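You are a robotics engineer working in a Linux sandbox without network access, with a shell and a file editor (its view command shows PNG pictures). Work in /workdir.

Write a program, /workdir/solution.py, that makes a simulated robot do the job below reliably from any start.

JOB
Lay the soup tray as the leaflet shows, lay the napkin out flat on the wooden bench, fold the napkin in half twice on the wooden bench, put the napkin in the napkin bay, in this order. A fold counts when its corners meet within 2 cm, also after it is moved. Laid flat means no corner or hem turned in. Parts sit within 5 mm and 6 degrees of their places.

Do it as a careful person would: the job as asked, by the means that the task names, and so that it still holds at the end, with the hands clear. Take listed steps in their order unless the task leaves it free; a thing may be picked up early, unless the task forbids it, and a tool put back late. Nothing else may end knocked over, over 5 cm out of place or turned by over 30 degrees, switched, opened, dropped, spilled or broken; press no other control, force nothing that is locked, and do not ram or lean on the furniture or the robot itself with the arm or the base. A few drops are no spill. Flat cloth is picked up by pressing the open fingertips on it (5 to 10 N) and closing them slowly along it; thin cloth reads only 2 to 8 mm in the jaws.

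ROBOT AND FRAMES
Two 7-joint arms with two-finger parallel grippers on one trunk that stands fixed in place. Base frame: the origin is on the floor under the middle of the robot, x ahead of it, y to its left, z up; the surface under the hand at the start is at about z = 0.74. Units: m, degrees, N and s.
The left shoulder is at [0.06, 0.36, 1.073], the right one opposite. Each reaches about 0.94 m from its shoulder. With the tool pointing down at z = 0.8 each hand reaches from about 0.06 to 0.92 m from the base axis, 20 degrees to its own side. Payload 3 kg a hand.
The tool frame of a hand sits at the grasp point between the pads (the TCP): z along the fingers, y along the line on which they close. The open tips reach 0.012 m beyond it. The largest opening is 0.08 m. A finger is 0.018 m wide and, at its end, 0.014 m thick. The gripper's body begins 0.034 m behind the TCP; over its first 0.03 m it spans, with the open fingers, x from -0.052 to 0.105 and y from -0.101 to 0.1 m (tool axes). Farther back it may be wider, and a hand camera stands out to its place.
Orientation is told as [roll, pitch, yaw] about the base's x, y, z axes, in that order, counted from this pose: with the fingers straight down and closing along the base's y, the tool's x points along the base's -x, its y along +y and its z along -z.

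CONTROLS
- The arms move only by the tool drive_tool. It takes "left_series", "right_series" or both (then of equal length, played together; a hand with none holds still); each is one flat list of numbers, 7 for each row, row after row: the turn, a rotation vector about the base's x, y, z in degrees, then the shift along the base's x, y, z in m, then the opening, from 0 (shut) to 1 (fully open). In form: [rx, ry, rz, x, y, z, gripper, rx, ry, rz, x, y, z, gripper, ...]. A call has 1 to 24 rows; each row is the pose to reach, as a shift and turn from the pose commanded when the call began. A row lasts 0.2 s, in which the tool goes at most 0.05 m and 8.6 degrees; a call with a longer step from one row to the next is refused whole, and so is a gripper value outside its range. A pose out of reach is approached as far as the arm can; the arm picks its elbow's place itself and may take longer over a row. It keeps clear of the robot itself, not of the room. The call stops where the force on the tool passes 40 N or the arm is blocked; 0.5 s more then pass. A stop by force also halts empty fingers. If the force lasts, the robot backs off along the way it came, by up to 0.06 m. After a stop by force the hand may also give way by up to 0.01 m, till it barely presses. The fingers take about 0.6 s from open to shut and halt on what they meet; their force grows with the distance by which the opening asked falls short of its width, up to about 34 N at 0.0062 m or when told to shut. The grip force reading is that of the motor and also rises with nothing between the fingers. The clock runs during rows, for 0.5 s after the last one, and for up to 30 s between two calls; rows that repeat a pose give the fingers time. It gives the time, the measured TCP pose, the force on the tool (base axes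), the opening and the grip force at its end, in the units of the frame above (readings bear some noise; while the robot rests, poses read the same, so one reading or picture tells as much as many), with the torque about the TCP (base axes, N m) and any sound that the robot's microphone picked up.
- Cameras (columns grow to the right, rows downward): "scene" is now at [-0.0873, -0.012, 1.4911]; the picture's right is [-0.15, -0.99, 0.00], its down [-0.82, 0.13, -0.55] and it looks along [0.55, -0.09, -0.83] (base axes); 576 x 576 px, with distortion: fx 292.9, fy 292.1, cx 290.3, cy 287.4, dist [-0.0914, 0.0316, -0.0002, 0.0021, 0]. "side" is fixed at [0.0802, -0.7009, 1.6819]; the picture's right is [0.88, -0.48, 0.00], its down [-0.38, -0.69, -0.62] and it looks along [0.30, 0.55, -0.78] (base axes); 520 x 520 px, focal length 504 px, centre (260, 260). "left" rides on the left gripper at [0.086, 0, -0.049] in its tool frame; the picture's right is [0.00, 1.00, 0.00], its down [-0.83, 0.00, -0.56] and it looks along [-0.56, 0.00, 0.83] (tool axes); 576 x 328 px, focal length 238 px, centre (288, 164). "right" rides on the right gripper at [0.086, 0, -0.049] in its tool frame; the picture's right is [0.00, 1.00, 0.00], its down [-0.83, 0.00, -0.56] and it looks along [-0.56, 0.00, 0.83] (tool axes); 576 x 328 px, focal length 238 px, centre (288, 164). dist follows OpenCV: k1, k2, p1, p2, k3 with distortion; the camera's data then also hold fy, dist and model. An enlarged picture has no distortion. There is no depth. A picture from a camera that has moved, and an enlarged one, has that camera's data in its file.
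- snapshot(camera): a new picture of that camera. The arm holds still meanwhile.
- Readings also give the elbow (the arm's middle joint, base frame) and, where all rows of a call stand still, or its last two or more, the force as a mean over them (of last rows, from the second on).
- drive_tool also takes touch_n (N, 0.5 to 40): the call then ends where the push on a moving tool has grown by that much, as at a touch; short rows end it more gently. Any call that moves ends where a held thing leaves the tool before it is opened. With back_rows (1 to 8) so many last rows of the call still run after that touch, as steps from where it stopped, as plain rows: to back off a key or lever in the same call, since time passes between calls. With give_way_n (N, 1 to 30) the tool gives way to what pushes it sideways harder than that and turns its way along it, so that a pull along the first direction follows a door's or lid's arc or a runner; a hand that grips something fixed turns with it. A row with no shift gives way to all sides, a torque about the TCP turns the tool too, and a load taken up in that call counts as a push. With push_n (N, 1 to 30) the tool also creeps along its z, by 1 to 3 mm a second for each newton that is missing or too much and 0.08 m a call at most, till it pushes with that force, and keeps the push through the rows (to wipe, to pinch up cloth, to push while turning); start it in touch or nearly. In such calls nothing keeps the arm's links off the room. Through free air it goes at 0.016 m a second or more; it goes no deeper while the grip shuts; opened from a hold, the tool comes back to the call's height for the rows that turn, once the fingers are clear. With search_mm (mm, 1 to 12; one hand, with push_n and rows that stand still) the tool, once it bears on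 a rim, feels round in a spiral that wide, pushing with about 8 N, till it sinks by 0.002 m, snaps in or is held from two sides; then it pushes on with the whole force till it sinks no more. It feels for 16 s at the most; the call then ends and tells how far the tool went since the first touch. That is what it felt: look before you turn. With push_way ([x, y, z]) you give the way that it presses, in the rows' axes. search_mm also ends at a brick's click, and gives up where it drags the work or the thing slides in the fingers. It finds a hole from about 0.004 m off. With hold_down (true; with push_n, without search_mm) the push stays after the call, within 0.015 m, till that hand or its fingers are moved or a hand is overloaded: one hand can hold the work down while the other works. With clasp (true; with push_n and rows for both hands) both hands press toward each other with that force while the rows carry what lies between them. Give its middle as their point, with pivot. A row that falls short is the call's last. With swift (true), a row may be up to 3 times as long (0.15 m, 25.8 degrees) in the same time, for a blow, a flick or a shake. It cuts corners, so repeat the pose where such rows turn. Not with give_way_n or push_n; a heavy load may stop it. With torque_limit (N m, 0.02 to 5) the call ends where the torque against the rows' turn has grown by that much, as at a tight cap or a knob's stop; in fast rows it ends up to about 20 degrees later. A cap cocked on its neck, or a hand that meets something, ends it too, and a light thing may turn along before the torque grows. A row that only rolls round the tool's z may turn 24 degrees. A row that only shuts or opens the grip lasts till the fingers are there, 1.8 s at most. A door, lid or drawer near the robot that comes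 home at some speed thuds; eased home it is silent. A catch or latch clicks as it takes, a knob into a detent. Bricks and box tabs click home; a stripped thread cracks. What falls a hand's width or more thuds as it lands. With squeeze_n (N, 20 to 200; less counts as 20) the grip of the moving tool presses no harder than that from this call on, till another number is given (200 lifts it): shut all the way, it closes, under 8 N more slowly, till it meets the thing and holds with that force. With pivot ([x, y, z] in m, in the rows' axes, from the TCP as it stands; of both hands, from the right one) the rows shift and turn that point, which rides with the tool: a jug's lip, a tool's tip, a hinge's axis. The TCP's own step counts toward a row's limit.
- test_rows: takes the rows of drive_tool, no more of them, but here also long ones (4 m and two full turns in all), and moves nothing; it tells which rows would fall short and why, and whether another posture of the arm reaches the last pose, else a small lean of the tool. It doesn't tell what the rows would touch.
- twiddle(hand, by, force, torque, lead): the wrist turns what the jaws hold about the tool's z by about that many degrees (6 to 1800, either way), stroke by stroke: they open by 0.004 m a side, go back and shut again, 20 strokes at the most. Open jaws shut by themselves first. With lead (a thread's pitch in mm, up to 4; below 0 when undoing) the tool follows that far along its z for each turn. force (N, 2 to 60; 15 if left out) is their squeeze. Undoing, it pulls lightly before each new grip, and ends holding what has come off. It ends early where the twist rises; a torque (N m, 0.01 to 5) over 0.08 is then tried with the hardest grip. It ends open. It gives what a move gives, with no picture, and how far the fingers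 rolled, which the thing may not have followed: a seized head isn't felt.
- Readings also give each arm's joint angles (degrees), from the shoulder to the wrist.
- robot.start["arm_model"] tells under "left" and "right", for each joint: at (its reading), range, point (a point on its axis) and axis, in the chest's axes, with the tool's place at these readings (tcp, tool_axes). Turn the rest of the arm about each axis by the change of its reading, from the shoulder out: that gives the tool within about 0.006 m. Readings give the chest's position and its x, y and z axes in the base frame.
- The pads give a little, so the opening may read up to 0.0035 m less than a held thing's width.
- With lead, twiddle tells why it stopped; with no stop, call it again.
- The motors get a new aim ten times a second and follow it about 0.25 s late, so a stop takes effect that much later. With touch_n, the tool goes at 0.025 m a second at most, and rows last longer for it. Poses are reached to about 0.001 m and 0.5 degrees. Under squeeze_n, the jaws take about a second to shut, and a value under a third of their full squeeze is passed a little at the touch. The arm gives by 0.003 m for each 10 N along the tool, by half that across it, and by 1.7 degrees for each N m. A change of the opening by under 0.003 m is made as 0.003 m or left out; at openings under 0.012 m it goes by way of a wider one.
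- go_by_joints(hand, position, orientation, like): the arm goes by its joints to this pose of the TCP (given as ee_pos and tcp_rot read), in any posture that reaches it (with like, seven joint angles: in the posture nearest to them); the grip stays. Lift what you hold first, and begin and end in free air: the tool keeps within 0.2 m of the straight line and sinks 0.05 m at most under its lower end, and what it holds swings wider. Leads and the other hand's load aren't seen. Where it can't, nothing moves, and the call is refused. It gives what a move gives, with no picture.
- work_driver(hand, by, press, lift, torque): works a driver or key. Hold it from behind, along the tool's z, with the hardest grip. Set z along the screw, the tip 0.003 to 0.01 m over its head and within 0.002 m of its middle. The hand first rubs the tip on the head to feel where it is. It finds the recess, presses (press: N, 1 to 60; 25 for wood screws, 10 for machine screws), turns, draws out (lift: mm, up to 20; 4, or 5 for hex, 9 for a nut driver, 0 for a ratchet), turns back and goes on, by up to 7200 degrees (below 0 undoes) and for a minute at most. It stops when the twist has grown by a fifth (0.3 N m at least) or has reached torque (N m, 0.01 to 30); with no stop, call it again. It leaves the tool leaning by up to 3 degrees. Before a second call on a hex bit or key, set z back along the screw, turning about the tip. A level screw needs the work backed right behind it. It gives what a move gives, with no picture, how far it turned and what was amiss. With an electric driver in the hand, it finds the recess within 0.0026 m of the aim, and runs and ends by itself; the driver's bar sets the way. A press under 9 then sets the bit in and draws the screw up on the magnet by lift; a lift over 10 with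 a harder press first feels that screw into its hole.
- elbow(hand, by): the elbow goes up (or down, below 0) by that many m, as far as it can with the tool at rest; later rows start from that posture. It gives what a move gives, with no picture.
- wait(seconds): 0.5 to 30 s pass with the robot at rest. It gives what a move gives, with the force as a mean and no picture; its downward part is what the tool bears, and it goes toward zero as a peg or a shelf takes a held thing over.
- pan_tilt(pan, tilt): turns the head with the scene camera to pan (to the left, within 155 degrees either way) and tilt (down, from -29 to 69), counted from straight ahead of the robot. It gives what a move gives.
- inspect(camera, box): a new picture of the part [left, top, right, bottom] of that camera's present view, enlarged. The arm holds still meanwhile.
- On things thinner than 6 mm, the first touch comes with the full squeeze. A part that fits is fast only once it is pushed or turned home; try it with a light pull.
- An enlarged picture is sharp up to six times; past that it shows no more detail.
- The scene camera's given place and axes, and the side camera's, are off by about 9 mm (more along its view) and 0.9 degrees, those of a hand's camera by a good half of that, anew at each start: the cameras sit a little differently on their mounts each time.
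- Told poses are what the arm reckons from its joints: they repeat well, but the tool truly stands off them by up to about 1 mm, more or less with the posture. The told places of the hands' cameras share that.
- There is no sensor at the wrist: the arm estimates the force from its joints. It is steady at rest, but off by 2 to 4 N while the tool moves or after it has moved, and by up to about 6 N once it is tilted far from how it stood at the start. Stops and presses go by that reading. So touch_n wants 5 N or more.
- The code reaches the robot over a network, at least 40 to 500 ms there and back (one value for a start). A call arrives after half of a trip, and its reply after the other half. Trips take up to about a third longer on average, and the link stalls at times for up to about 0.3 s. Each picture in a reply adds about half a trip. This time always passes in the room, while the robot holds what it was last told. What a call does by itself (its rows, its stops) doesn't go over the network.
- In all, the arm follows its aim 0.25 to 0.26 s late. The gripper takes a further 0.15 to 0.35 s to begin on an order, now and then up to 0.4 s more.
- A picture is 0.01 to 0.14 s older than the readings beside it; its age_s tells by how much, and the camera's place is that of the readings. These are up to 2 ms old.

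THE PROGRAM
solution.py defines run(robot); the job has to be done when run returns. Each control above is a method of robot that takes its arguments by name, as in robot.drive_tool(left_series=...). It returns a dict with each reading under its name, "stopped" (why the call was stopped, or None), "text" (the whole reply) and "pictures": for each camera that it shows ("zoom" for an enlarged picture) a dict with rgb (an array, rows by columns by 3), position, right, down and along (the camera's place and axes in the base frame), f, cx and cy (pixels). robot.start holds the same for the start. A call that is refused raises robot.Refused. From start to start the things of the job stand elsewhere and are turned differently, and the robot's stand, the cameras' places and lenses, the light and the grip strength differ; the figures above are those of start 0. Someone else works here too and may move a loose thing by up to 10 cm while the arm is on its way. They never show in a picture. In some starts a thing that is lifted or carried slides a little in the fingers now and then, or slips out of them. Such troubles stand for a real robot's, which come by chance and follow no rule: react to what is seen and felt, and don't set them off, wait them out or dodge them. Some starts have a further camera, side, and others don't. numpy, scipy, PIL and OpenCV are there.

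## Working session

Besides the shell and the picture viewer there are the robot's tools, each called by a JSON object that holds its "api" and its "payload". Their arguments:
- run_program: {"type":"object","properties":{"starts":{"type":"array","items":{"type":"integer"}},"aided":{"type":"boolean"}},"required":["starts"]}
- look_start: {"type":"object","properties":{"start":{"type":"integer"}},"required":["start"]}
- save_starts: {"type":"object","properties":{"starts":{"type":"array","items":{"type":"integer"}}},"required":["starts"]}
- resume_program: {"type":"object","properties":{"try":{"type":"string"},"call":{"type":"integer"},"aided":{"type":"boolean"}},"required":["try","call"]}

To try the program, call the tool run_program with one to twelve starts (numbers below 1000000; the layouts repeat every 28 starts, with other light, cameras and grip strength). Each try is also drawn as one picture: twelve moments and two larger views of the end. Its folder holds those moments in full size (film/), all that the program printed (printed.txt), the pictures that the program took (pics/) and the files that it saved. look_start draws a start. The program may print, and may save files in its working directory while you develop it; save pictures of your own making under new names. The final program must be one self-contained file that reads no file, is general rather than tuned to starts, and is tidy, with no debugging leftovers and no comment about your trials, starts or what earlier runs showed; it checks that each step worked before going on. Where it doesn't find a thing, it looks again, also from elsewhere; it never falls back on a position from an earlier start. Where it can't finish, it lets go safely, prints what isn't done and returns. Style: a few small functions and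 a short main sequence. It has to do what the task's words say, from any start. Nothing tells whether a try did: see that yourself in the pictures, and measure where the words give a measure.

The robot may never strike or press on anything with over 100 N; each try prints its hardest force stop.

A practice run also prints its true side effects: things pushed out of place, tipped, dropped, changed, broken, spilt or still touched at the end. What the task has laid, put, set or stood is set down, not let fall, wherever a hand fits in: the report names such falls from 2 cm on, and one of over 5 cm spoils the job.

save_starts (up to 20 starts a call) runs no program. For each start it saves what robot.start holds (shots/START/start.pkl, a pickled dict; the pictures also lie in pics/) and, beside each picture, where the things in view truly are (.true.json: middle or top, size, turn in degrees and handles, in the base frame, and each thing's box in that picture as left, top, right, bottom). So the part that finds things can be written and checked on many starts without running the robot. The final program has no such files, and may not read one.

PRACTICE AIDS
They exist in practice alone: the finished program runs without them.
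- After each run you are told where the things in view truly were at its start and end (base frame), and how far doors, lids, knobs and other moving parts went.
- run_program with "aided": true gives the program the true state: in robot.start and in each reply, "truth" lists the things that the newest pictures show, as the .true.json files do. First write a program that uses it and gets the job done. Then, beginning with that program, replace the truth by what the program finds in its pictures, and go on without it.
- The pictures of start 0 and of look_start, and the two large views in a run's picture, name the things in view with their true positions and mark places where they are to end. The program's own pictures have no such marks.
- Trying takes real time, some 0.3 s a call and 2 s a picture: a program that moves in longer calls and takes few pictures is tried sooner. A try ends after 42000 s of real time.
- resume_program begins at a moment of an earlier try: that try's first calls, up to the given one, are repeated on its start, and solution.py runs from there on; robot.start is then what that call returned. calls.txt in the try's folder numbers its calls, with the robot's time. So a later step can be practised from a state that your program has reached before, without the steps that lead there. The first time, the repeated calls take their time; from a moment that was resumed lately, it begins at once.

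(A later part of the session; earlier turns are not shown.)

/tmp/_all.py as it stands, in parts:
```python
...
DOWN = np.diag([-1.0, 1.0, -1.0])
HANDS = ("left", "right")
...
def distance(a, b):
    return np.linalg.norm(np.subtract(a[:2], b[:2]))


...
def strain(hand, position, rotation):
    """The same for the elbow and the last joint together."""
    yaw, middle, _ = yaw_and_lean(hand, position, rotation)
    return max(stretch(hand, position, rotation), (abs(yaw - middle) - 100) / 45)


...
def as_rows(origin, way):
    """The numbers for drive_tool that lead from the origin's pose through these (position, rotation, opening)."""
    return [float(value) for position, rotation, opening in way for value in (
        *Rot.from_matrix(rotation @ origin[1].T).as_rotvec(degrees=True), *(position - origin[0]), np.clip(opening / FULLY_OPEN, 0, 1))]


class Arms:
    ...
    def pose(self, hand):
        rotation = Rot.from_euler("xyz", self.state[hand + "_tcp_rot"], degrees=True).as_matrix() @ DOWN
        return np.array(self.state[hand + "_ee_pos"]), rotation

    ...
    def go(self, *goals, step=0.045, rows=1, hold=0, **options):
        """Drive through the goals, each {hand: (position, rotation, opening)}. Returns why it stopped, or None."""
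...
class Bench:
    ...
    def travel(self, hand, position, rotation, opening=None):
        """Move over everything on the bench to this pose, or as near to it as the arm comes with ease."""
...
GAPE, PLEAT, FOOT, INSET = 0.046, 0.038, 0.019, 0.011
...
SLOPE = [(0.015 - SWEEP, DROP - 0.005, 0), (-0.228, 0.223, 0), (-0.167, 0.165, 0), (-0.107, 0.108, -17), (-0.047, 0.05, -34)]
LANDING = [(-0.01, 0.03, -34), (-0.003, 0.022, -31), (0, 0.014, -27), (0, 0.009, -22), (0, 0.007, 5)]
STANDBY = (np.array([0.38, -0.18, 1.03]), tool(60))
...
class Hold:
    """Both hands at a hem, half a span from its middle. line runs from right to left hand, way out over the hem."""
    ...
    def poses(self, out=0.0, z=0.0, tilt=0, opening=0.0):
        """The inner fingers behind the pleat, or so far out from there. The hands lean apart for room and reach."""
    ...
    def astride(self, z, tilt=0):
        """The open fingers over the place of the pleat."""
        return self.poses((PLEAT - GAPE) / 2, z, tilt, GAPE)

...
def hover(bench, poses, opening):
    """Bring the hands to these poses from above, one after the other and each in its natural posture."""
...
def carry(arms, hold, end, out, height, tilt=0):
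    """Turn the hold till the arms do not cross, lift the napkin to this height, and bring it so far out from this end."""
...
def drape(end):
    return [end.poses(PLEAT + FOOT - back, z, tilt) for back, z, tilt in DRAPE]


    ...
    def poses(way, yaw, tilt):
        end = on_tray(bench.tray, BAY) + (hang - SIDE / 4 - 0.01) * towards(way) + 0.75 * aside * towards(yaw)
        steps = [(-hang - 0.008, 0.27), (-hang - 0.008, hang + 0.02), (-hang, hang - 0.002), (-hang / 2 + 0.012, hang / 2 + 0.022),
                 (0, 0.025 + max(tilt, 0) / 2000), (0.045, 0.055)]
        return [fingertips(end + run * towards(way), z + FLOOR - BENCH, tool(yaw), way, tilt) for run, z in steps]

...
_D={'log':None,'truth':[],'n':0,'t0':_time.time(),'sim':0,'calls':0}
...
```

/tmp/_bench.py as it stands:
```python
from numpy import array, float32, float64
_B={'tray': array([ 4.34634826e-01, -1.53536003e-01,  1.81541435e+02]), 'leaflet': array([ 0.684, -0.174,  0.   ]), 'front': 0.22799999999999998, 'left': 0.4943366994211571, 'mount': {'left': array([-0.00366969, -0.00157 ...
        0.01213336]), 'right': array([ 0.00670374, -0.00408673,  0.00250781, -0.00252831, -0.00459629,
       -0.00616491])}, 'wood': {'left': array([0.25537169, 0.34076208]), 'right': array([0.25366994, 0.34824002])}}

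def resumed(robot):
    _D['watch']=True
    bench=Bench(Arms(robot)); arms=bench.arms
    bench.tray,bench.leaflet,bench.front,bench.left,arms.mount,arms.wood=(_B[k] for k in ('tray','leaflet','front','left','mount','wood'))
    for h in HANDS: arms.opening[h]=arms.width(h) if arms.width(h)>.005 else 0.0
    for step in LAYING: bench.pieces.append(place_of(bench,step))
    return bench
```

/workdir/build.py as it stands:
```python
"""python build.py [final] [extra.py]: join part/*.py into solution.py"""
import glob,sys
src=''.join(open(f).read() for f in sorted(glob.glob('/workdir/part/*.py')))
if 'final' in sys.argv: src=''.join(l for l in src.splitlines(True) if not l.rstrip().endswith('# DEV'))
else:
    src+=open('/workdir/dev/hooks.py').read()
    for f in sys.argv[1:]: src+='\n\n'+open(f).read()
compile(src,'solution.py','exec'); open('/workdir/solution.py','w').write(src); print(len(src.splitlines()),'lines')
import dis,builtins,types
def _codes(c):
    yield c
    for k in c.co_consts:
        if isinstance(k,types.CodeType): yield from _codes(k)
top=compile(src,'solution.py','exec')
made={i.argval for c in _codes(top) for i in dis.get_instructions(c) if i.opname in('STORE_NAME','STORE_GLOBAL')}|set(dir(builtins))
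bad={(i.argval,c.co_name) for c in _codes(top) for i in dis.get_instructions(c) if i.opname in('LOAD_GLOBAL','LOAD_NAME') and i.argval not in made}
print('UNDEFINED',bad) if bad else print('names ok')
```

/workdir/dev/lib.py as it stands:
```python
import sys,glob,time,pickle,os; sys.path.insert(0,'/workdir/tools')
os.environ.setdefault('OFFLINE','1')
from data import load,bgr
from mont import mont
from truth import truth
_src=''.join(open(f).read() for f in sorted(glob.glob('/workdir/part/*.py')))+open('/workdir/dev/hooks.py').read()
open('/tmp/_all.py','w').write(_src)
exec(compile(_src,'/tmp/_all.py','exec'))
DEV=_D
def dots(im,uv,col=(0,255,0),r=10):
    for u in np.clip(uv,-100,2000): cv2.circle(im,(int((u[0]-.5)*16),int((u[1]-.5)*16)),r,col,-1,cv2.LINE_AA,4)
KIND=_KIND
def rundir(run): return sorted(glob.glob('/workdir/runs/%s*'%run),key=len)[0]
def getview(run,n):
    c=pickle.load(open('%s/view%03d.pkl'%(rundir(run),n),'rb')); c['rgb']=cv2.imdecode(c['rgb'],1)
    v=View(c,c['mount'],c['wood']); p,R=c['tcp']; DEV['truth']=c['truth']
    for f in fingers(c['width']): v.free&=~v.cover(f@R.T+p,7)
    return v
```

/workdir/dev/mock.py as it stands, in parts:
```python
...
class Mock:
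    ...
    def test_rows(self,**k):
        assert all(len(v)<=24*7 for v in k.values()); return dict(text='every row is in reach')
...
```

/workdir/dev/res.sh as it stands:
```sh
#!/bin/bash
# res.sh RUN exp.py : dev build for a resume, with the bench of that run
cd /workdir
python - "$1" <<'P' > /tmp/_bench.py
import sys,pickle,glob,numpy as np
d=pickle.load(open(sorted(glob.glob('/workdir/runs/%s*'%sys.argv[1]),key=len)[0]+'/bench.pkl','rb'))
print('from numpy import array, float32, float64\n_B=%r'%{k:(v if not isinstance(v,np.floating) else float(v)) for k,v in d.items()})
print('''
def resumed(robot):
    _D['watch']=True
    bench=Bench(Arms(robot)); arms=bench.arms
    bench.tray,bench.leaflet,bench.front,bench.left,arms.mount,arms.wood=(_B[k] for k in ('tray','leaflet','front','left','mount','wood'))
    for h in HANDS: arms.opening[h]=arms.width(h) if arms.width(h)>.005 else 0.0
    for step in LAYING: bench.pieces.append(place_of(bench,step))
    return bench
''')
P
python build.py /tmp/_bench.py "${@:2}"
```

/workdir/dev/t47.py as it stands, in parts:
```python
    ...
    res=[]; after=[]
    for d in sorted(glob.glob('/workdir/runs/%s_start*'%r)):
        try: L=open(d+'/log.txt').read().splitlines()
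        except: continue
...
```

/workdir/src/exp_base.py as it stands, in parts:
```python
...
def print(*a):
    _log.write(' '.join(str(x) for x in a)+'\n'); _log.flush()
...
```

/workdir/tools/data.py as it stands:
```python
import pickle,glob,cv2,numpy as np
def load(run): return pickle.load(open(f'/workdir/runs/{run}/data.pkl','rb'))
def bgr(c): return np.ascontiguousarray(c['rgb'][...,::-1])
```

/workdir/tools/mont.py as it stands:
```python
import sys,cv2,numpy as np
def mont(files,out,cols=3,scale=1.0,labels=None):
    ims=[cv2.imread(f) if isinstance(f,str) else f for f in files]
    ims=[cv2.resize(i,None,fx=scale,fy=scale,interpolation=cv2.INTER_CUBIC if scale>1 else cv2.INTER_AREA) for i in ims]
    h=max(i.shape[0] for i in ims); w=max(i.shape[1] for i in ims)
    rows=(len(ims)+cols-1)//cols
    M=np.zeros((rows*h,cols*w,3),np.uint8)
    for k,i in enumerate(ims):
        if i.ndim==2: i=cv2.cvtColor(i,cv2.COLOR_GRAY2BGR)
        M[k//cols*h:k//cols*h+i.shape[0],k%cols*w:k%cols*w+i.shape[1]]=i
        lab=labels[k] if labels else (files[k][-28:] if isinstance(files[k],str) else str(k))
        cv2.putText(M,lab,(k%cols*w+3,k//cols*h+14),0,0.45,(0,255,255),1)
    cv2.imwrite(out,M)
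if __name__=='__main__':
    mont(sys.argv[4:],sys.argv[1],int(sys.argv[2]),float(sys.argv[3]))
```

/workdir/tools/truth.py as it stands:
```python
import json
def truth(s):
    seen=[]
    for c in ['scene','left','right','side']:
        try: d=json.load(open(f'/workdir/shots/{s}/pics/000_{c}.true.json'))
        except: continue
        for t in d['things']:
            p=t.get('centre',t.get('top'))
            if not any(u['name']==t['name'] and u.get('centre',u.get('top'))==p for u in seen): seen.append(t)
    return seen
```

```bash
cd /workdir; python tools/seq.py 092 | sed -E 's/2H\(sc[0-9.]+ //g; s/v[0-9]+:0?//g' | cut -c1-800
```

```text
start24 .39 1H .49 L56 s1 w199 c0 .37 1H .34 L107 s1 w137 c0 .34 L18 s1 w140 c0 .63 L98 s-1 w169 c1 .75 L17 s-1 w255 c1 .97 L56 s1 w273 c2 1.01 **S0 t=592 [301,301,305,292,425,423] .52 **S1 t=648 [7,298,7,295,300,293] .27 **S2 t=698 [5,5,4,5,5,7] .20 **S3 t=768 [7,2,5,9,7,5] DONE .19 1H .32 1H .45 L89 s-1 w130 c0 .62 L11 s1 w199 c1 .99 L99 s-1 w280 c2 1.02 **S0 t=1096 [303,306,301,300,429,427] .52 **S1 t=1153 [2,304,4,302,303,303] .27 **S2 t=1200 [8,3,3,8,7,5] .24 **S3 t=1272 [13,14,6,29,24,19] DONE
start25 .32 1H .52 L45 s1 w209 c1 .75 L75 s-1 w144 c1 .74 L11 s-1 w272 c2 1.00 **S0 t=300 [300,300,290,302,429,414] !the napkin could not be laid dow .49 L89 s-1 w258 c1 .57 L80 s-1 w280 c2 .57 L-1 s-1 w117 c2 .62 1H .57 L8 s-1 w131 c1 .68 L9 s-1 w260 c2 .98 L79 s1 w278 c2 !the napkin could not be drawn ou .87 L81 s1 w212 c1 .68 L64 s-1 w123 c0 .62 L-1 s-1 w206 c0 !carry .33 1H .30 L36 s1 w124 c0 .34 L7 s-1 w158 c0 !miss .34 1H .40
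start26 .34 1H .41 1H .42 1H .52 L92 s1 w140 c1 .61 L31 s-1 w142 c2 !carry .57 L39 s1 w151 c1 .63 L45 s-1 w173 c2 .92 L3 s-1 w256 c1 .92 L66 s1 w236 c2 .96 L74 s-1 w279 c2 1.02 **S0 t=580 [302,303,301,302,434,421] .52 **S1 t=631 [305,5,300,9,307,298] .26 **S2 t=674 [19,15,7,7,5,13] .25 **S3 t=733 [18,15,5,9,8,13] DONE .23 1H .26 1H .28 1H .28 1H .47 L56 s1 w210 c2 .88 L49 s-1 w259 c1 1.03 **S0 t=1018 [306,301,305,303,429,431] .52 **S1 t=1069 [304,8,305,2,306,303] .34 **S2 t=1112 [65,71,90,3,87,65] !uneven .33 L91 s-1 w156 c2 !down .37
start27 .34 1H .44 L7 s-1 w153 c0 .39 1H .29 1H .44 L81 s-1 w217 c0 .55 L78 s1 w194 c1 !down .81 L44 s-1 w189 c1 .88 L12 s-1 w253 c2 .97 L38 s1 w275 c2 1.03 **S0 t=566 [302,302,305,304,429,429] !the napkin could not be laid dow .51 L87 s-1 w285 c2 .48 L31 s1 w280 c2 .50 L45 s-1 w263 c1 .55 L50 s-1 w285 c1 1.03 **S0 t=867 [305,305,304,302,432,429] !the napkin could not be laid dow .42 L86 s1 w285 c2 !miss .41 L83 s1 w283 c2 .48 L51 s-1 w277 c2 1.02 **S0 t=1094 [305,307,307,293,431,426] !the napkin could not be laid dow .48 L82 s1 w283 c2 .53
start32 .28 1H .44 1H .34 L35 s1 w117 c0 .30 1H .36 L50 s-1 w153 c0 !down .64 L-5 s-1 w216 c1 .91 L2 s-1 w260 c1 .92 L47 s1 w280 c2 .97 L74 s-1 w271 c2 .98 L50 s-1 w276 c2 .96 L43 s-1 w276 c2 .96 L43 s-1 w278 c2 .97 L51 s1 w272 c2 1.01 L70 s-1 w278 c2 .95 L45 s-1 w277 c1 .92 L51 s1 w274 c2 1.01 L70 s-1 w272 c2 .94 L53 s1 w274 c2 1.01
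start34 .26 1H .27 1H .54 L38 s1 w195 c1 .90 L58 s-1 w254 c1 .94 L59 s1 w279 c2 1.02 L60 s-1 w283 c2 .99 L59 s1 w280 c2 1.03 **S0 t=551 [306,306,305,303,434,428] .52 **S1 t=615 [304,5,307,3,309,302] .50 !the napkin could not be turned o .32 L88 s-1 w170 c2 .69 L6 s-1 w185 c1 .80 L55 s-1 w226 c1 .98 L56 s-1 w274 c1 .94 L63 s1 w270 c2 .95 L62 s-1 w285 c2 1.01 **S0 t=1134 [293,298,296,300,424,415] .52 **S1 t=1196 [15,300,19,295,305,291] .26 **S2 t=1248 [14,16,16,4,19,13] .23 **S3 t=1320 [9,11,6,4,9,7] DONE
start38 .37 1H .40 L68 s1 w120 c0 .36 1H .54 L97 s1 w145 c1 .63 L27 s-1 w195 c1 .71 L0 s-1 w270 c2 .99 **S0 t=432 [303,296,291,302,425,418] .51 **S1 t=492 [14,296,51,279,307,269] .26 **S2 t=544 [10,13,57,59,5,58] .22 **S3 t=617 [9,5,17,24,8,16] DONE .21 1H .37 1H .38 L54 s1 w260 c1 .42 1H .48 L71 s-1 w140 c0 .64 L29 s-1 w119 c0 .77 L10 s-1 w257 c1 .87 L73 s1 w252 c1 .98 L40 s-1 w277 c2 .96
start39 .37 1H !miss .38 1H .55 1H .39 L80 s-1 w236 c0 .41 1H .29 1H .28 1H .28 1H .22 1H .34 1H .45 L65 s1 w240 c1 .78 L49 s-1 w204 c1 .88 L85 s-1 w231 c1 .90 1H !miss .91 1H .34 L74 s-1 w260 c1 !miss .34 L75 s-1 w259 c1 !miss .34 L75 s-1 w258 c1 !miss .34 L70 s1 w227 c0 .56 L54 s-1 w227 c1 .95 L0 s-1 w185 c1 .76 1H .38 1H .37 1H .37 1H .39 1H .33 1H .43
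start41 .34 1H .57 L30 s1 w260 c2 !the napkin could not be drawn ou .86 L71 s-1 w278 c2 .95 L1 s-1 w148 c0 .72 L7 s-1 w125 c1 .62 1H .36 L63 s-1 w124 c0 .43 L52 s1 w161 c1 .49 L63 s1 w177 c1 .54 L57 s1 w165 c1 .61 L56 s1 w157 c1 .73 L57 s-1 w173 c1 .78 L-1 s-1 w238 c1 .94 L2 s-1 w220 c0 !get .94 L2 s-1 w220 c0 !the napkin could not be drawn ou .85 L13 s-1 w162 c1 .74 L91 s-1 w138 c0 .72
start45 .31 1H .34 L51 s-1 w199 c0 .54 L37 s1 w150 c1 .65 L53 s-1 w131 c2 !down .64 L-4 s-1 w195 c1 .96 L69 s-1 w221 c0 !down .88 1H .34 1H .30 1H .22 1H !miss .23 1H .28 1H .35 L51 s-1 w189 c0 .40 L89 s-1 w186 c0 .45 L20 s1 w137 c1 .61 L39 s-1 w143 c0 .66 L2 s-1 w261 c1 .99 **S0 t=1029 [295,290,305,291,420,415] .51 **S1 t=1082 [297,10,299,7,304,292] .26 **S2 t=1149 [5,7,9,4,8,8] .24 **S3 t=1211 [11,4,9,5,10,11] DONE
start46 .38 1H .33 L49 s1 w176 c0 .44 L59 s1 w169 c1 .46 L54 s1 w178 c1 .46 L59 s1 w191 c1 .44 L57 s1 w172 c1 .42 1H .30 1H .43 L61 s-1 w191 c0 .39 L103 s-1 w147 c0 .36 1H .38 L67 s-1 w161 c1 .66 L34 s-1 w150 c0 .72 L1 s-1 w234 c1 .96 L66 s-1 w216 c1 .86 L-13 s-1 w134 c0 .69 L102 s-1 w161 c1 .80 L77 s-1 w172 c0 .83 L93 s-1 w184 c0 .84
start49 .28 1H .46 L78 s-1 w217 c1 .82 L0 s-1 w244 c2 1.02 **S0 t=239 [303,301,303,301,432,424] .51 **S1 t=297 [2,300,64,288,300,288] .27 **S2 t=346 [1,5,71,70,4,69] .26 **S3 t=413 [4,5,72,68,8,68] DONE .25 1H !miss .26 1H !miss .26 1H .36 L50 s1 w228 c0 .38 1H .43 L38 s1 w159 c0 .68 L47 s-1 w223 c1 .99 L73 s1 w277 c2 1.02 L70 s-1 w276 c2 1.00 L69 s1 w276 c2 1.02 **S0 t=977 [306,305,304,301,433,427] .52 **S1 t=1034 [2,307,12,299,309,297] .26 **S2 t=1081 [6,9,6,9,8,6] .23 **S3 t=1150 [8,16,7,5,10,9] DONE
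```

```bash
cd /workdir; cat > tools/tr.py <<'E'
"""tr.py RUN pattern [n]: the last n moves before each such TROUBLE"""
import sys,re,glob
n=int(sys.argv[3]) if len(sys.argv)>3 else 1
for d in sorted(glob.glob('/workdir/runs/%s_start*'%sys.argv[1]),key=lambda d:int(d.split('start')[-1])):
    L=open(d+'/log.txt').read().splitlines()
    for i,l in enumerate(L):
        if l.startswith('TROUBLE') and re.search(sys.argv[2],l):
            print(d.split('_')[-1],l[8:],'|',[x for x in L[:i] if x.startswith(('ends','fold 1','by one'))][-1][:130])
            for x in [x for x in L[:i] if x.startswith(('  go','repose'))][-n:]:
                print('    ',re.sub(r'r=\d+ *|; the commanded pose[a-z ,\']*','',x.strip())[:260])
E
python tools/tr.py 092 'down|drawn|turned|carried|get to'
```

```text
start25 the napkin could not be laid down folded | fold 1 ([0.5115 0.3547] 79.41 1 0.1391) 0.09064 ([0.48 0.3125] 90 1 0.1391) 1.843 last ([0.6952 0.3214] 80 -1 0.1454)
     go t=336.9 (l [0.5663 0.451 0.8296] [37.8 -0.1 -90.2] err 104 [0.5 -0.2 -0.4] 0.0021 17.3) (r [0.5554 0.173 0.8191] [-38.1 0 89.9] err 89.7 [-0.9 -0.9 1.1] 0.0022 15.6)
start25 the napkin could not be drawn out | ends ((([0.4498 0.3735] 80 1 0.139) 5.88))
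     go t=797.8 (l [0.5828 0.4942 0.7996] [-34 0.3 -99.8] err 0.9 [0.6 -4 0.6] 0.0021 24.2) (r [0.5446 0.2127 0.8128] [29.9 -2.2 79.5] err 16.7 [-0.3 5 1.9] 0.0022 11.8)
start25 the napkin could not be carried | ends ((([0.6475 0.3225] 90 -1 0.1033) 3.975))
     go t=977.0 (l [0.4506 0.4834 0.8338] [0.2 -2.2 -120.2] err 0.6 [0.3 -0.2 -0.9] 0.0023 15.3) (r [0.3494 0.3075 0.8342] [-0.1 -1.8 60] err 0.5 [0 0 -0.6] 0 18.4)
start26 the napkin could not be carried | ends ((([0.662 0.2557] 90 -1 0.07144) 4.48))
     go t=237.4 stopped in row 1 (left hand): the arm was blocked (forearm on the other arm)(l [0.6813 0.2739 0.7557] [0.2 -11.3 -148.7] err 135.3 [-0.4 1.3 -0.5] 0.002 27.6) (r [0.5759 0.2093 0.7555] [0.1 -11.7 31.4] err 77.6 [0.3 0.8 0.5] 0.002 28.6)
start26 the napkin could not be set down | ends ((([0.662 0.2623] 90 -1 0.07805) 4.607))
     go t=1160.6 (l [0.603 0.3212 0.7603] [8.9 -11.2 -91.5] err 3.1 [-1.5 0.4 1] 0.002 35.2) (r [0.6031 0.1906 0.76] [-5.7 -11.6 91.2] err 3 [2.2 -1.1 0.1] 0.0024 36.8)
start27 the napkin could not be set down | ends ((([0.4432 0.3604] 50 1 0.09713) 9.6))
     go t=354.5 (l [0.5627 0.4156 0.7595] [5.2 -0.4 -130.2] err 0.5 [-0.6 -1.2 1] 0 12.2) (r [0.424 0.2508 0.7583] [-4.8 -0.7 50] err 0.9 [-0.7 0.4 -1.3] 0.0021 27.6)
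start27 the napkin could not be laid down folded | fold 1 ([0.5241 0.2732] 49.22 1 0.1411) 0 ([0.48 0.3111] 90 1 0.1411) 1.843 last ([0.4451 0.3425] 50 1 0.1428)
     go t=596.2 (l [0.5678 0.4528 0.8318] [38.2 -0.2 -89.9] err 106.3 [-0.9 1 -1.8] 0.0021 26.9) (r [0.5553 0.1695 0.8199] [-38.1 0 90] err 90 [-0.3 -0.6 -2.3] 0.0021 25)
start27 the napkin could not be laid down folded | fold 1 ([0.5582 0.3024] 42.32 1 0.1412) 0 ([0.48 0.3111] 90 1 0.1412) 1.842 last ([0.6866 0.1605] 40 -1 0.1457)
     go t=899.6 (l [0.5675 0.4517 0.8304] [37.9 0.2 -90] err 105.4 [-1.8 0.3 -0.4] 0.0021 35.8) (r [0.5548 0.1692 0.82] [-38 0.2 90.1] err 89.5 [-0.1 0.3 -1.4] 0.0021 36)
start27 the napkin could not be laid down folded | fold 1 ([0.6141 0.2437] 38.67 -1 0.1413) 0 ([0.48 0.3111] 90 1 0.1413) 1.842 last ([0.6814 0.1561] 40 -1 0.1445)
     go t=1126.6 (l [0.5684 0.4522 0.8298] [37.8 -0.3 -89.7] err 106 [-0.8 0.6 -1.3] 0.0021 29.5) (r [0.5543 0.1692 0.8198] [-38 0.1 90.2] err 89 [-1.3 0.2 -1.3] 0.0021 29.9)
start32 the napkin could not be set down | ends ((([0.635 0.2981] 90 -1 0.07666) 2.252))
     go t=282.8 (l [0.5786 0.3632 0.763] [-1 -11.5 -89.6] err 2.7 [-0.3 0.1 5.7] 0.0024 18.8) (r [0.5778 0.2343 0.7609] [-1.7 -11.7 90.4] err 1.3 [1 0 0.8] 0.002 12.7)
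start34 the napkin could not be turned over | fold 1 ([0.5216 0.3456] 60.16 1 0.1407) 0 ([0.5 0.3296] 90 1 0.1407) 2.219 last ([0.4301 0.3946] 60 1 0.1415)
     go t=660.4 (l [0.5591 0.3214 0.7778] [39.6 0.2 0.8] err 11.9 [-0.8 0.8 0.7] 0.002 32)
start41 the napkin could not be drawn out | ends ((([0.4565 0.4227] 70 1 0.13) 4.748))
     go t=159.4 (l [0.6048 0.5087 0.8002] [-34.3 -0.4 -110.1] err 1.7 [-0.1 -4.6 2.3] 0.0026 26) (r [0.5217 0.2575 0.8074] [31.5 -2.1 69.4] err 10.2 [2 4.2 3.1] 0.002 26.3)
start41 the right arm cannot get to [0.33 0.25 0.91] | ends ((([0.6002 0.3691] 100 -1 0.1102) 13.21))
     repose refused right [0.3301 0.2508 0.98]
start41 the napkin could not be drawn out | ends ((([0.6002 0.369] 100 -1 0.1101) 13.21))
     go t=1002.8 (l [0.4599 0.461 0.8128] [28.4 0.3 -80.1] err 17.3 [0.8 -1.1 1.4] 0.0019 25.7) (r [0.5101 0.2417 0.8] [-34.2 -0.3 100] err 0.5 [-2.6 2.7 2.7] 0.002 11.1)
start45 the napkin could not be set down | ends ((([0.6452 0.295] 80 -1 0.06571) 6.492))
     go t=294.5 (l [0.6003 0.3662 0.763] [0.6 -12.2 -100] err 2.5 [0 0.9 6.5] 0.0026 22.8) (r [0.5785 0.2425 0.7603] [4.9 -12.6 79.1] err 1.2 [-1.8 1.9 1.3] 0.0022 17.6)
start45 the napkin could not be set down | ends ((([0.6225 0.3336] 90 -1 0.1105) 4.847))
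     go t=449.6 stopped in row 11 (right hand): the arm was blocked(l [0.5656 0.4444 0.7592] [2.8 0 -89.9] err 1 [-0.4 0.6 0.3] 0.0022 17) (r [0.5644 0.2266 0.7602] [-2.4 -4.5 89.8] err 2.2 [-0.5 1.5 0.4] 0.0019 15.7)
```

```bash
cd /workdir; for s in 38 49; do grep -E '^(STAGE [01]|fold 1|strip|  zoom|  hang|  draped|  open |  pinched)' runs/092_start$s/log.txt | awk '/STAGE 0/{c++} c==1' | head -9 | cut -c1-220; done; grep -n -B12 'laid down folded' runs/092_start25/log.txt | sed -E 's/r=[0-9]+ *//' | cut -c1-230 | tail -8;  grep -n -B5 'turned over' runs/092_start34/log.txt | cut -c1-200; grep -B3 -A3 -m1 '336\.' runs/092_start25/calls.txt | cut -c1-250
```

```text
STAGE 0 t=432 NAP open 0.98 top 0.748 d [303, 296, 291, 302, 425, 418] K [[343, 277, 741], [643, 235, 744], [686, 528, 741], [399, 574, 743]]
fold 1 ([0.554 0.3949] 79.3 -1 0.1381) 0.5823 ([0.5 0.3327] 90 1 0.1381) 2.283 last ([0.6577 0.3717] 80 -1 0.1423)
  pinched (0.0019 0.0019) NAP open 0.88 top 0.757 d [270, 302, 259, 305, 408, 397] K [[358, 273, 741], [625, 234, 744], [673, 532, 741], [417, 572, 743]]
  hang (0.0019 0.0022) NAP open 0.15 top 0.920 d [14, 298, 20, 299, 307, 290] K [[690, 179, 771], [700, 188, 776], [702, 486, 781], [686, 478, 773]]
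  draped (0.0019 0.0022) NAP open 0.46 top 0.787 d [14, 297, 51, 279, 307, 270] K [[621, 177, 741], [629, 187, 746], [615, 484, 741], [575, 452, 745]]
  open (0.0459 0.0462) NAP open 0.49 top 0.768 d [14, 296, 51, 279, 307, 269] K [[621, 177, 741], [628, 188, 746], [615, 484, 741], [575, 452, 745]]
  zoom 25
strip [0.3084 0.1477 0.3028 0.1503] 0.5062
STAGE 1 t=492 NAP open 0.49 top 0.757 d [14, 296, 51, 279, 307, 269] K [[621, 177, 741], [628, 188, 746], [615, 484, 741], [575, 452, 745]]
STAGE 0 t=239 NAP open 1.00 top 0.752 d [303, 301, 303, 301, 432, 424] K [[302, 294, 741], [598, 228, 741], [669, 521, 741], [373, 587, 741]]
fold 1 ([0.4466 0.4168] 76.86 1 0.1393) 0.2142 ([0.5 0.3615] 90 1 0.1393) 3.486 last ([0.6327 0.3705] 80 -1 0.1369)
  pinched (0.002 0.002) NAP open 0.88 top 0.758 d [266, 307, 263, 302, 406, 401] K [[321, 290, 741], [580, 230, 741], [649, 529, 741], [392, 584, 741]]
  hang (0.002 0.002) NAP open 0.15 top 0.917 d [9, 305, 17, 298, 305, 298] K [[696, 209, 767], [701, 209, 775], [703, 514, 773], [689, 507, 767]]
  draped (0.002 0.002) NAP open 0.47 top 0.788 d [1, 299, 62, 289, 299, 288] K [[626, 210, 741], [625, 210, 742], [625, 509, 741], [565, 492, 741]]
  open (0.0461 0.0458) NAP open 0.50 top 0.770 d [2, 300, 64, 288, 300, 288] K [[625, 210, 741], [623, 210, 742], [626, 510, 741], [565, 492, 741]]
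  zoom 20
strip [0.3052 0.1485 0.3041 0.1507] 0.5081
STAGE 1 t=297 NAP open 0.50 top 0.755 d [2, 300, 64, 288, 300, 288] K [[625, 210, 741], [623, 210, 742], [626, 510, 741], [565, 492, 741]]
194-  go t=329.2 (l [0.5758 0.4849 0.7535] [0.1 0.2 -100.5] err 1 [-1.7 0.7 7.1] 0.0022 16.6) (r [0.5242 0.2124 0.7539] [-0.3 -0.5 79.7] err 1 [-2.3 -0.4 7.7] 0.008 2.2)
195-  go t=330.6 (l [0.5749 0.4843 0.7534] [0.1 0.2 -100.5] err 2.4 [0.1 0.8 3.9] 0.0022 17.2) (r [0.5241 0.2116 0.754] [0 -0.3 79.7] err 2.1 [-0.7 0.1 4.1] 0.0022 15.3)
196-  pinched (0.0022 0.0022) NAP open 0.87 top 0.761 d [306, 262, 293, 263, 405, 391] K [[711, 479, 741], [655, 178, 741], [397, 223, 741], [450, 511, 741]]
197-  go t=334.1 (l [0.662 0.4523 0.9164] [38.2 0 -90.2] err 1.5 [0.7 0.1 0.3] 0.0021 17) (r [0.6621 0.1729 0.9145] [-38.1 0 90] err 3 [-2.2 -0.6 -0.1] 0.0022 15.9)
198-  hang (0.0021 0.0022) NAP open 0.15 top 0.918 d [304, 7, 289, 17, 306, 287] K [[682, 470, 775], [687, 166, 771], [681, 164, 769], [680, 453, 775]]
199-  go t=336.9 (l [0.5663 0.451 0.8296] [37.8 -0.1 -90.2] err 104 [0.5 -0.2 -0.4] 0.0021 17.3) (r [0.5554 0.173 0.8191] [-38.1 0 89.9] err 89.7 [-0.9 -0.9 1.1] 0.0022 15.6)
200-  draped (0.0021 0.0022) NAP open 0.36 top 0.831 d [303, 27, 297, 20, 310, 291] K [[651, 470, 741], [660, 167, 741], [634, 160, 742], [636, 457, 741]]
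201:TROUBLE the napkin could not be laid down folded
353-  go t=654.2 r=1309   (l [0.5553 0.5985 0.7439] [-59.1 -0.5 0.5] err 0.1 [-4.5 13.4 16.5] 0.0088 31.5)
354-  face (0.0088 0.08) NAP open 0.51 top 0.750 d [300, 6, 295, 13, 305, 290] K [[621, 622, 722], [625, 323, 743], [623, 318, 741], [616, 612, 716]]
355-arc 0
356-  go t=660.4 r=1332   (l [0.5591 0.3214 0.7778] [39.6 0.2 0.8] err 11.9 [-0.8 0.8 0.7] 0.002 32)
357-  turned (0.002 0.08) NAP open 0.27 top 0.798 d [46, 4, 44, 22, 45, 43] K [[620, 284, 768], [624, 323, 743], [623, 320, 741], [623, 302, 781]]
358:TROUBLE the napkin could not be turned over
161 330.7 s snapshot
162 334.1 s drive_tool
163 334.2 s snapshot
164 336.9 s drive_tool
165 337.0 s snapshot
166 338.2 s drive_tool
167 340.1 s drive_tool
```

```bash
cd /workdir; cat > /tmp/t.py <<'E'
exec(open('/workdir/dev/lib.py').read())
for mid,line,side,half in (((0.4498,0.3735),80,1,.139),((0.4565,0.4227),70,1,.13),((0.6002,0.369),100,-1,.11),((0.6225,0.3336),90,-1,.1105),((0.662,0.2623),90,-1,.078),((0.43,0.39),60,1,.14),((0.6952,0.3214),80,-1,.14)):
    h=Hold(mid,line,side,half)
    print(mid,line,side,[[round(strain(hd,*p),2) for hd,p in h.poses(*st).items()] for st in SLOPE[3:]+LANDING[:1]+LANDING[3:]])
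for mid in ((0.48,0.3125),(0.5,0.33)):
    print(mid,[[round(strain(hd,*p),2) for hd,p in ps.items()] for ps in drape(Hold(mid,90,1,.14))])
h=Hold((0.48,0.3125),90,1,.14)
for ps in drape(h): print([ (np.round(p,3),np.round(Rot.from_matrix(r@DOWN).as_euler('xyz',degrees=True))) for p,r in ps.values()])
E
python /tmp/t.py; python - <<'E'
import pickle
s=pickle.load(open('/workdir/shots/25/start.pkl','rb'))
for h in ('left','right'):
    m=s['arm_model'][h]
    print(h,[ (j['range']) for j in (m['joints'] if 'joints' in m else m)] if isinstance(m,(dict,list)) and ('joints' in m or isinstance(m,list)) else m)
E
grep -h "fold 1" runs/092_start*/log.txt runs/089_start*/log.txt | awk '{print $9,$10,$11,$12}' | sort | uniq -c
```

```text
(0.4498, 0.3735) 80 1 [[0, np.float64(0.65)], [0, np.float64(1.41)], [0, np.float64(1.11)], [0, np.float64(0.67)], [0, 0]]
(0.4565, 0.4227) 70 1 [[0, np.float64(0.7)], [0, np.float64(1.33)], [0, np.float64(1.21)], [0, np.float64(0.95)], [0, np.float64(0.55)]]
(0.6002, 0.369) 100 -1 [[np.float64(0.69), 0], [np.float64(0.18), 0], [0, 0], [0, np.float64(0.18)], [0, np.float64(0.98)]]
(0.6225, 0.3336) 90 -1 [[np.float64(0.44), 0], [0, 0], [0, 0], [0, np.float64(0.1)], [0, np.float64(0.81)]]
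(0.662, 0.2623) 90 -1 [[0, 0], [0, 0], [0, 0], [0, 0], [0, np.float64(0.71)]]
(0.43, 0.39) 60 1 [[0, 0], [0, 0], [0, 0], [0, 0], [0, 0]]
(0.6952, 0.3214) 80 -1 [[0, 0], [0, 0], [0, 0], [0, np.float64(0.26)], [0, np.float64(0.85)]]
(0.48, 0.3125) [[0, 0], [0, 0], [0, 0], [0, 0], [0, 0], [np.float64(0.04), 0]]
(0.5, 0.33) [[0, np.float64(0.32)], [0, np.float64(0.03)], [0, 0], [0, 0], [0, 0], [0, 0]]
[(array([0.663, 0.452, 0.917]), array([ 38.,   0., -90.])), (array([0.663, 0.172, 0.917]), array([-38.,  -0.,  90.]))]
[(array([0.633, 0.452, 0.887]), array([ 38.,   0., -90.])), (array([0.633, 0.172, 0.887]), array([-38.,  -0.,  90.]))]
[(array([0.593, 0.452, 0.851]), array([ 38.,   0., -90.])), (array([0.593, 0.172, 0.851]), array([-38.,  -0.,  90.]))]
[(array([0.543, 0.452, 0.809]), array([ 38.,   0., -90.])), (array([0.543, 0.172, 0.809]), array([-38.,  -0.,  90.]))]
[(array([0.513, 0.452, 0.784]), array([ 38.,   0., -90.])), (array([0.513, 0.172, 0.784]), array([-38.,  -0.,  90.]))]
[(array([0.473, 0.452, 0.784]), array([ 38.,   0., -90.])), (array([0.473, 0.172, 0.784]), array([-38.,  -0.,  90.]))]
left {'at': [13.7, 2.95, 7.08, 120.26, -0.43, 56.82, 21.02], 'range': [[-164.0, 164.0], [-99.0, 99.0], [-164.0, 164.0], [6.0, 174.0], [-164.0, 164.0], [-33.0, 179.0], [-209.0, 119.0]], 'point': [[0.06, 0.36, 0.0], [0.06, 0.36, 0.0], [0.0758, 0.3561, 0.3156], [0.1528, 0.3269, 0.3114], [0.4952, 0.1961, 0.1702], [0.4952, 0.1961, 0.1702], [0.5773, 0.1645, 0.0632]], 'axis': [[0.0, 0.0, -1.0], [0.2368, 0.9715, 0.0], [-0.05, 0.0122, -0.9987], [0.3546, 0.935, -0.0063], [-0.7812, 0.3, 0.5474], [0.3585, 0.9335, 0.0], [0.0002, 0.0, 1.0]], 'slides': [False, False, False, False, False, False, False], 'tcp': [0.5773, 0.1645, -0.0368], 'tool_axes': [[-1.0, -0.0002, 0.0002], [-0.0002, 1.0, 0.0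], [-0.0002, 0.0, -1.0]]}
right {'at': [2.92, -0.27, -1.12, 119.31, -0.01, 60.94, 1.79], 'range': [[-164.0, 164.0], [-99.0, 99.0], [-164.0, 164.0], [6.0, 174.0], [-164.0, 164.0], [-33.0, 179.0], [-209.0, 119.0]], 'point': [[0.06, -0.36, 0.0], [0.06, -0.36, 0.0], [0.0585, -0.3601, 0.316], [0.141, -0.3575, 0.3164], [0.5165, -0.3457, 0.2021], [0.5165, -0.3457, 0.2021], [0.6045, -0.3429, 0.0951]], 'axis': [[0.0, 0.0, 1.0], [-0.051, 0.9987, 0.0], [-0.0047, -0.0002, 1.0], [-0.0314, 0.9995, 0.0001], [0.8738, 0.0275, -0.4855], [-0.0314, 0.9995, 0.0], [0.0003, 0.0, -1.0]], 'slides': [False, False, False, False, False, False, False], 'tcp': [0.6046, -0.3429, -0.0049], 'tool_axes': [[-1.0, -0.0002, -0.0003], [-0.0002, 1.0, 0.0], [0.0003, 0.0, -1.0]]}
      3 ([0.48 0.3111] 90 1
      1 ([0.48 0.3125] 90 1
      2 ([0.5 0.3213] 90 1
      2 ([0.5 0.3296] 90 1
      1 ([0.5 0.3297] 90 1
      1 ([0.5 0.3311] 90 1
      1 ([0.5 0.3327] 90 1
      2 ([0.5 0.3333] 90 1
      2 ([0.5 0.3334] 90 1
      2 ([0.5 0.3615] 90 1
      2 ([0.5 0.3617] 90 1
```

```bash
cd /workdir; cat > dev/exp/e93.py <<'E'
def run(robot):
    bench=resumed(robot); arms=bench.arms; _D['watch']=False
    bench.travel("right",*STANDBY)
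    arms.go({h:(None,None,0.0) for h in HANDS},rows=3)
    global holding
    holding=lambda arms:list(HANDS)
    J=lambda:[np.round(arms.state[h+'_joint angles']).astype(int).tolist() for h in HANDS]
    for k,(x,y) in enumerate([(0.48,0.3125),(0.5,0.3125),(0.48,0.333),(0.52,0.3125),(0.5,0.29),(0.52,0.27),(0.52,0.36)]):
        hold=Hold((0.5115,0.33),79,1,0.14); end=Hold((x,y),90,1,0.14)
        try:
            hover(bench,hold.astride(0.045),0.002)
            carry(arms,hold,end,PLEAT+FOOT-0.21,0.165,38)
        except Unfinished as t: print(x,y,t)
        j=J(); r=arms.go(*drape(end)[1:],step=0.02,hold=1)
        print(x,y,r,[round(1000*distance(arms.pose(h)[0],drape(end)[-1][h][0])) for h in HANDS],j[0],'->',J()[0])
        if r and k<2: print(J()[1],arms.state['left_elbow'],arms.state['text'][:300]); print(robot.test_rows(left_series=as_rows(arms.pose('left'),[(*drape(end)[-1]['left'],0)]))['text'][:400])
        arms.go(end.poses(0,0.12,0))
E
bash dev/res.sh 092_start25 dev/exp/e93.py
```

```text
2168 lines
names ok
```

{"api": "run_program", "payload": {"starts": [25], "aided": true}}

```text
start 25: the program ran to its end; ended at 140 s after 59 calls; force stops 0; side effects: none; picture: runs/093_start25/film.png
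truly, at the start (base frame, m): soup tray middle [0.504, -0.088, 0.751], turned 95.0 degrees; straw bowl stand middle [0.378, -0.387, 0.762], turned -87.0 degrees; clay soup bowl middle [0.353, -0.53, 0.781], turned 116.0 degrees; soup bowl lid middle [0.492, -0.51, 0.771], turned -92.0 degrees; sauce dish middle [0.637, -0.489, 0.767], turned 69.0 degrees; sauce dish middle [0.622, -0.566, 0.767], turned -92.0 degrees; sauce dish middle [0.545, -0.583, 0.767], turned -92.0 degrees; cork coaster middle [0.486, -0.406, 0.757], turned -92.0 degrees; red clay tumbler middle [0.593, -0.38, 0.786], turned -164.0 degrees; salt shaker middle [0.716, -0.45, 0.769], turned -102.0 degrees; napkin middle [0.826, 0.347, 0.756], its own corners [[0.795, 0.313, 0.741], [0.743, 0.365, 0.751], [0.843, 0.463, 0.741], [0.904, 0.255, 0.741]], 35% lying open; wooden bench top [0.68, -0.15, 0.74], turned -90.0 degrees; napkin bay top [0.556, -0.146, 0.746], turned 95.0 degrees; table ware board middle [0.49, -0.492, 0.745], turned -92.0 degrees; tray leaflet middle [0.835, -0.103, 0.873], turned -82.0 degrees
truly, at the end (base frame, m): soup tray middle [0.504, -0.088, 0.751], turned 95.0 degrees; straw bowl stand middle [0.378, -0.387, 0.762], turned -87.0 degrees; clay soup bowl middle [0.353, -0.53, 0.781], turned 116.0 degrees; soup bowl lid middle [0.492, -0.51, 0.771], turned -92.0 degrees; sauce dish middle [0.637, -0.489, 0.767], turned 69.0 degrees; sauce dish middle [0.622, -0.566, 0.767], turned -92.0 degrees; sauce dish middle [0.545, -0.583, 0.767], turned -92.0 degrees; cork coaster middle [0.486, -0.406, 0.757], turned -92.0 degrees; red clay tumbler middle [0.593, -0.38, 0.786], turned -164.0 degrees; salt shaker middle [0.716, -0.45, 0.769], turned -102.0 degrees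; napkin middle [0.826, 0.347, 0.756], its own corners [[0.795, 0.313, 0.741], [0.743, 0.365, 0.751], [0.843, 0.463, 0.741], [0.904, 0.255, 0.741]], 35% lying open; wooden bench top [0.68, -0.15, 0.74], turned -90.0 degrees; napkin bay top [0.556, -0.146, 0.746], turned 95.0 degrees; tray leaflet middle [0.835, -0.103, 0.873], turned -82.0 degrees
0.48 0.3125 stopped in row 15 (left hand): the arm was blocked; the commanded pose is now the measured one [66, 1] [-32, 24, 28, 132, 21, -12, -122] -> [-45, 32, 30, 153, 2, -34, -116]
[84, 48, -32, 107, -41, 16, 14] [0.251, 0.492, 1.303] time_s: 25.2
left_ee_pos: [0.5389, 0.4539, 0.8072]
left_tcp_rot: [35.2, -0.9, -90.6]
left_contact_force: [0.8, -0.2, 0.4]
left_ft_torque: [0.09, 0.12, -0.02]
left_gripper_width: 0.002
left_grip_force: 0.1
left_joint angles: [-45.0, 32.1, 30.0, 152.7, 1.8, -33.9, -115.6]
left_elbow: [0.251, 0.492, 1.
left hand would fall short: row 1 (row 1: joint 6 at its end (1 is at the shoulder); short by 0.07 m and 4.0 degrees; another posture of the arm reaches the last pose)
0.5 0.3125 None [1, 1] [-28, 26, 23, 128, 18, -10, -119] -> [-89, 47, 57, 143, -157, 22, 15]
0.48 0.333 stopped in row 15 (left hand): the arm was blocked; the commanded pose is now the measured one [55, 1] [-36, 24, 29, 131, 24, -11, -128] -> [-54, 35, 34, 153, 1, -34, -122]
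0.52 0.3125 None [1, 1] [-24, 27, 19, 124, 15, -8, -116] -> [-87, 50, 57, 140, -152, 23, 9]
0.5 0.29 None [1, 1] [-22, 25, 18, 129, 15, -10, -113] -> [-84, 44, 56, 144, -158, 24, 21]
0.52 0.27 None [0, 1] [-14, 26, 11, 126, 9, -9, -105] -> [-77, 43, 55, 142, -155, 25, 24]
0.52 0.36 None [1, 0] [-33, 29, 24, 122, 19, -7, -125] -> [-95, 55, 57, 138, -148, 20, -4]
```

```bash
cd /workdir
cat dev/t43.py | head -30; python dev/t43.py 3 092; grep -n "^def distance" -A4 part/10_basics.py
```

```text
exec(open('/workdir/dev/lib.py').read())
import re,glob,pickle
tag=sys.argv[1]; ims=[]
for r in sys.argv[2:]:
  for d in sorted(glob.glob('/workdir/runs/%s_start*'%r)):
    L=open(d+'/log.txt').read().splitlines(); z=None
    for l in L:
        m=re.match(r'  zoom (\d+)',l)
        if m: z=int(m[1])
        m=re.match(r'STAGE %s t=\S+ NAP open \S+ top (\S+) d \[(.*?)\]'%tag,l)
        if m and z:
            p=pickle.load(open(d+'/view%03d.pkl'%z,'rb')); im=cv2.imdecode(p['rgb'],1)
            K=np.array(eval(l.split(' K ')[1]))/1000
            for i,k in enumerate(K):
                q=k-p['position']; u=p['cx']+p['f']*(q@p['right'])/(q@p['along']); v=p['cy']+p['f']*(q@p['down'])/(q@p['along'])
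                cv2.circle(im,(int(u),int(v)),5,[(255,0,0),(0,255,0),(255,255,0),(0,255,255)][i],2)
            im=cv2.resize(im,(300,300)); cv2.putText(im,'%s %d %s'%(d.split('/')[-1].replace('_start',':'),max(eval(m[2])),m[1]),(4,18),0,.6,(255,255,255),2); ims.append(im); z=None
ims=ims[:24]
while len(ims)%6: ims.append(np.zeros_like(ims[0]))
cv2.imwrite('/workdir/view/a.png',np.vstack([np.hstack(ims[i:i+6]) for i in range(0,len(ims),6)]))
64:def distance(a, b):
65-    return np.linalg.norm(np.subtract(a[:2], b[:2]))
66-
67-
68-def ramp(values, low, high):
```

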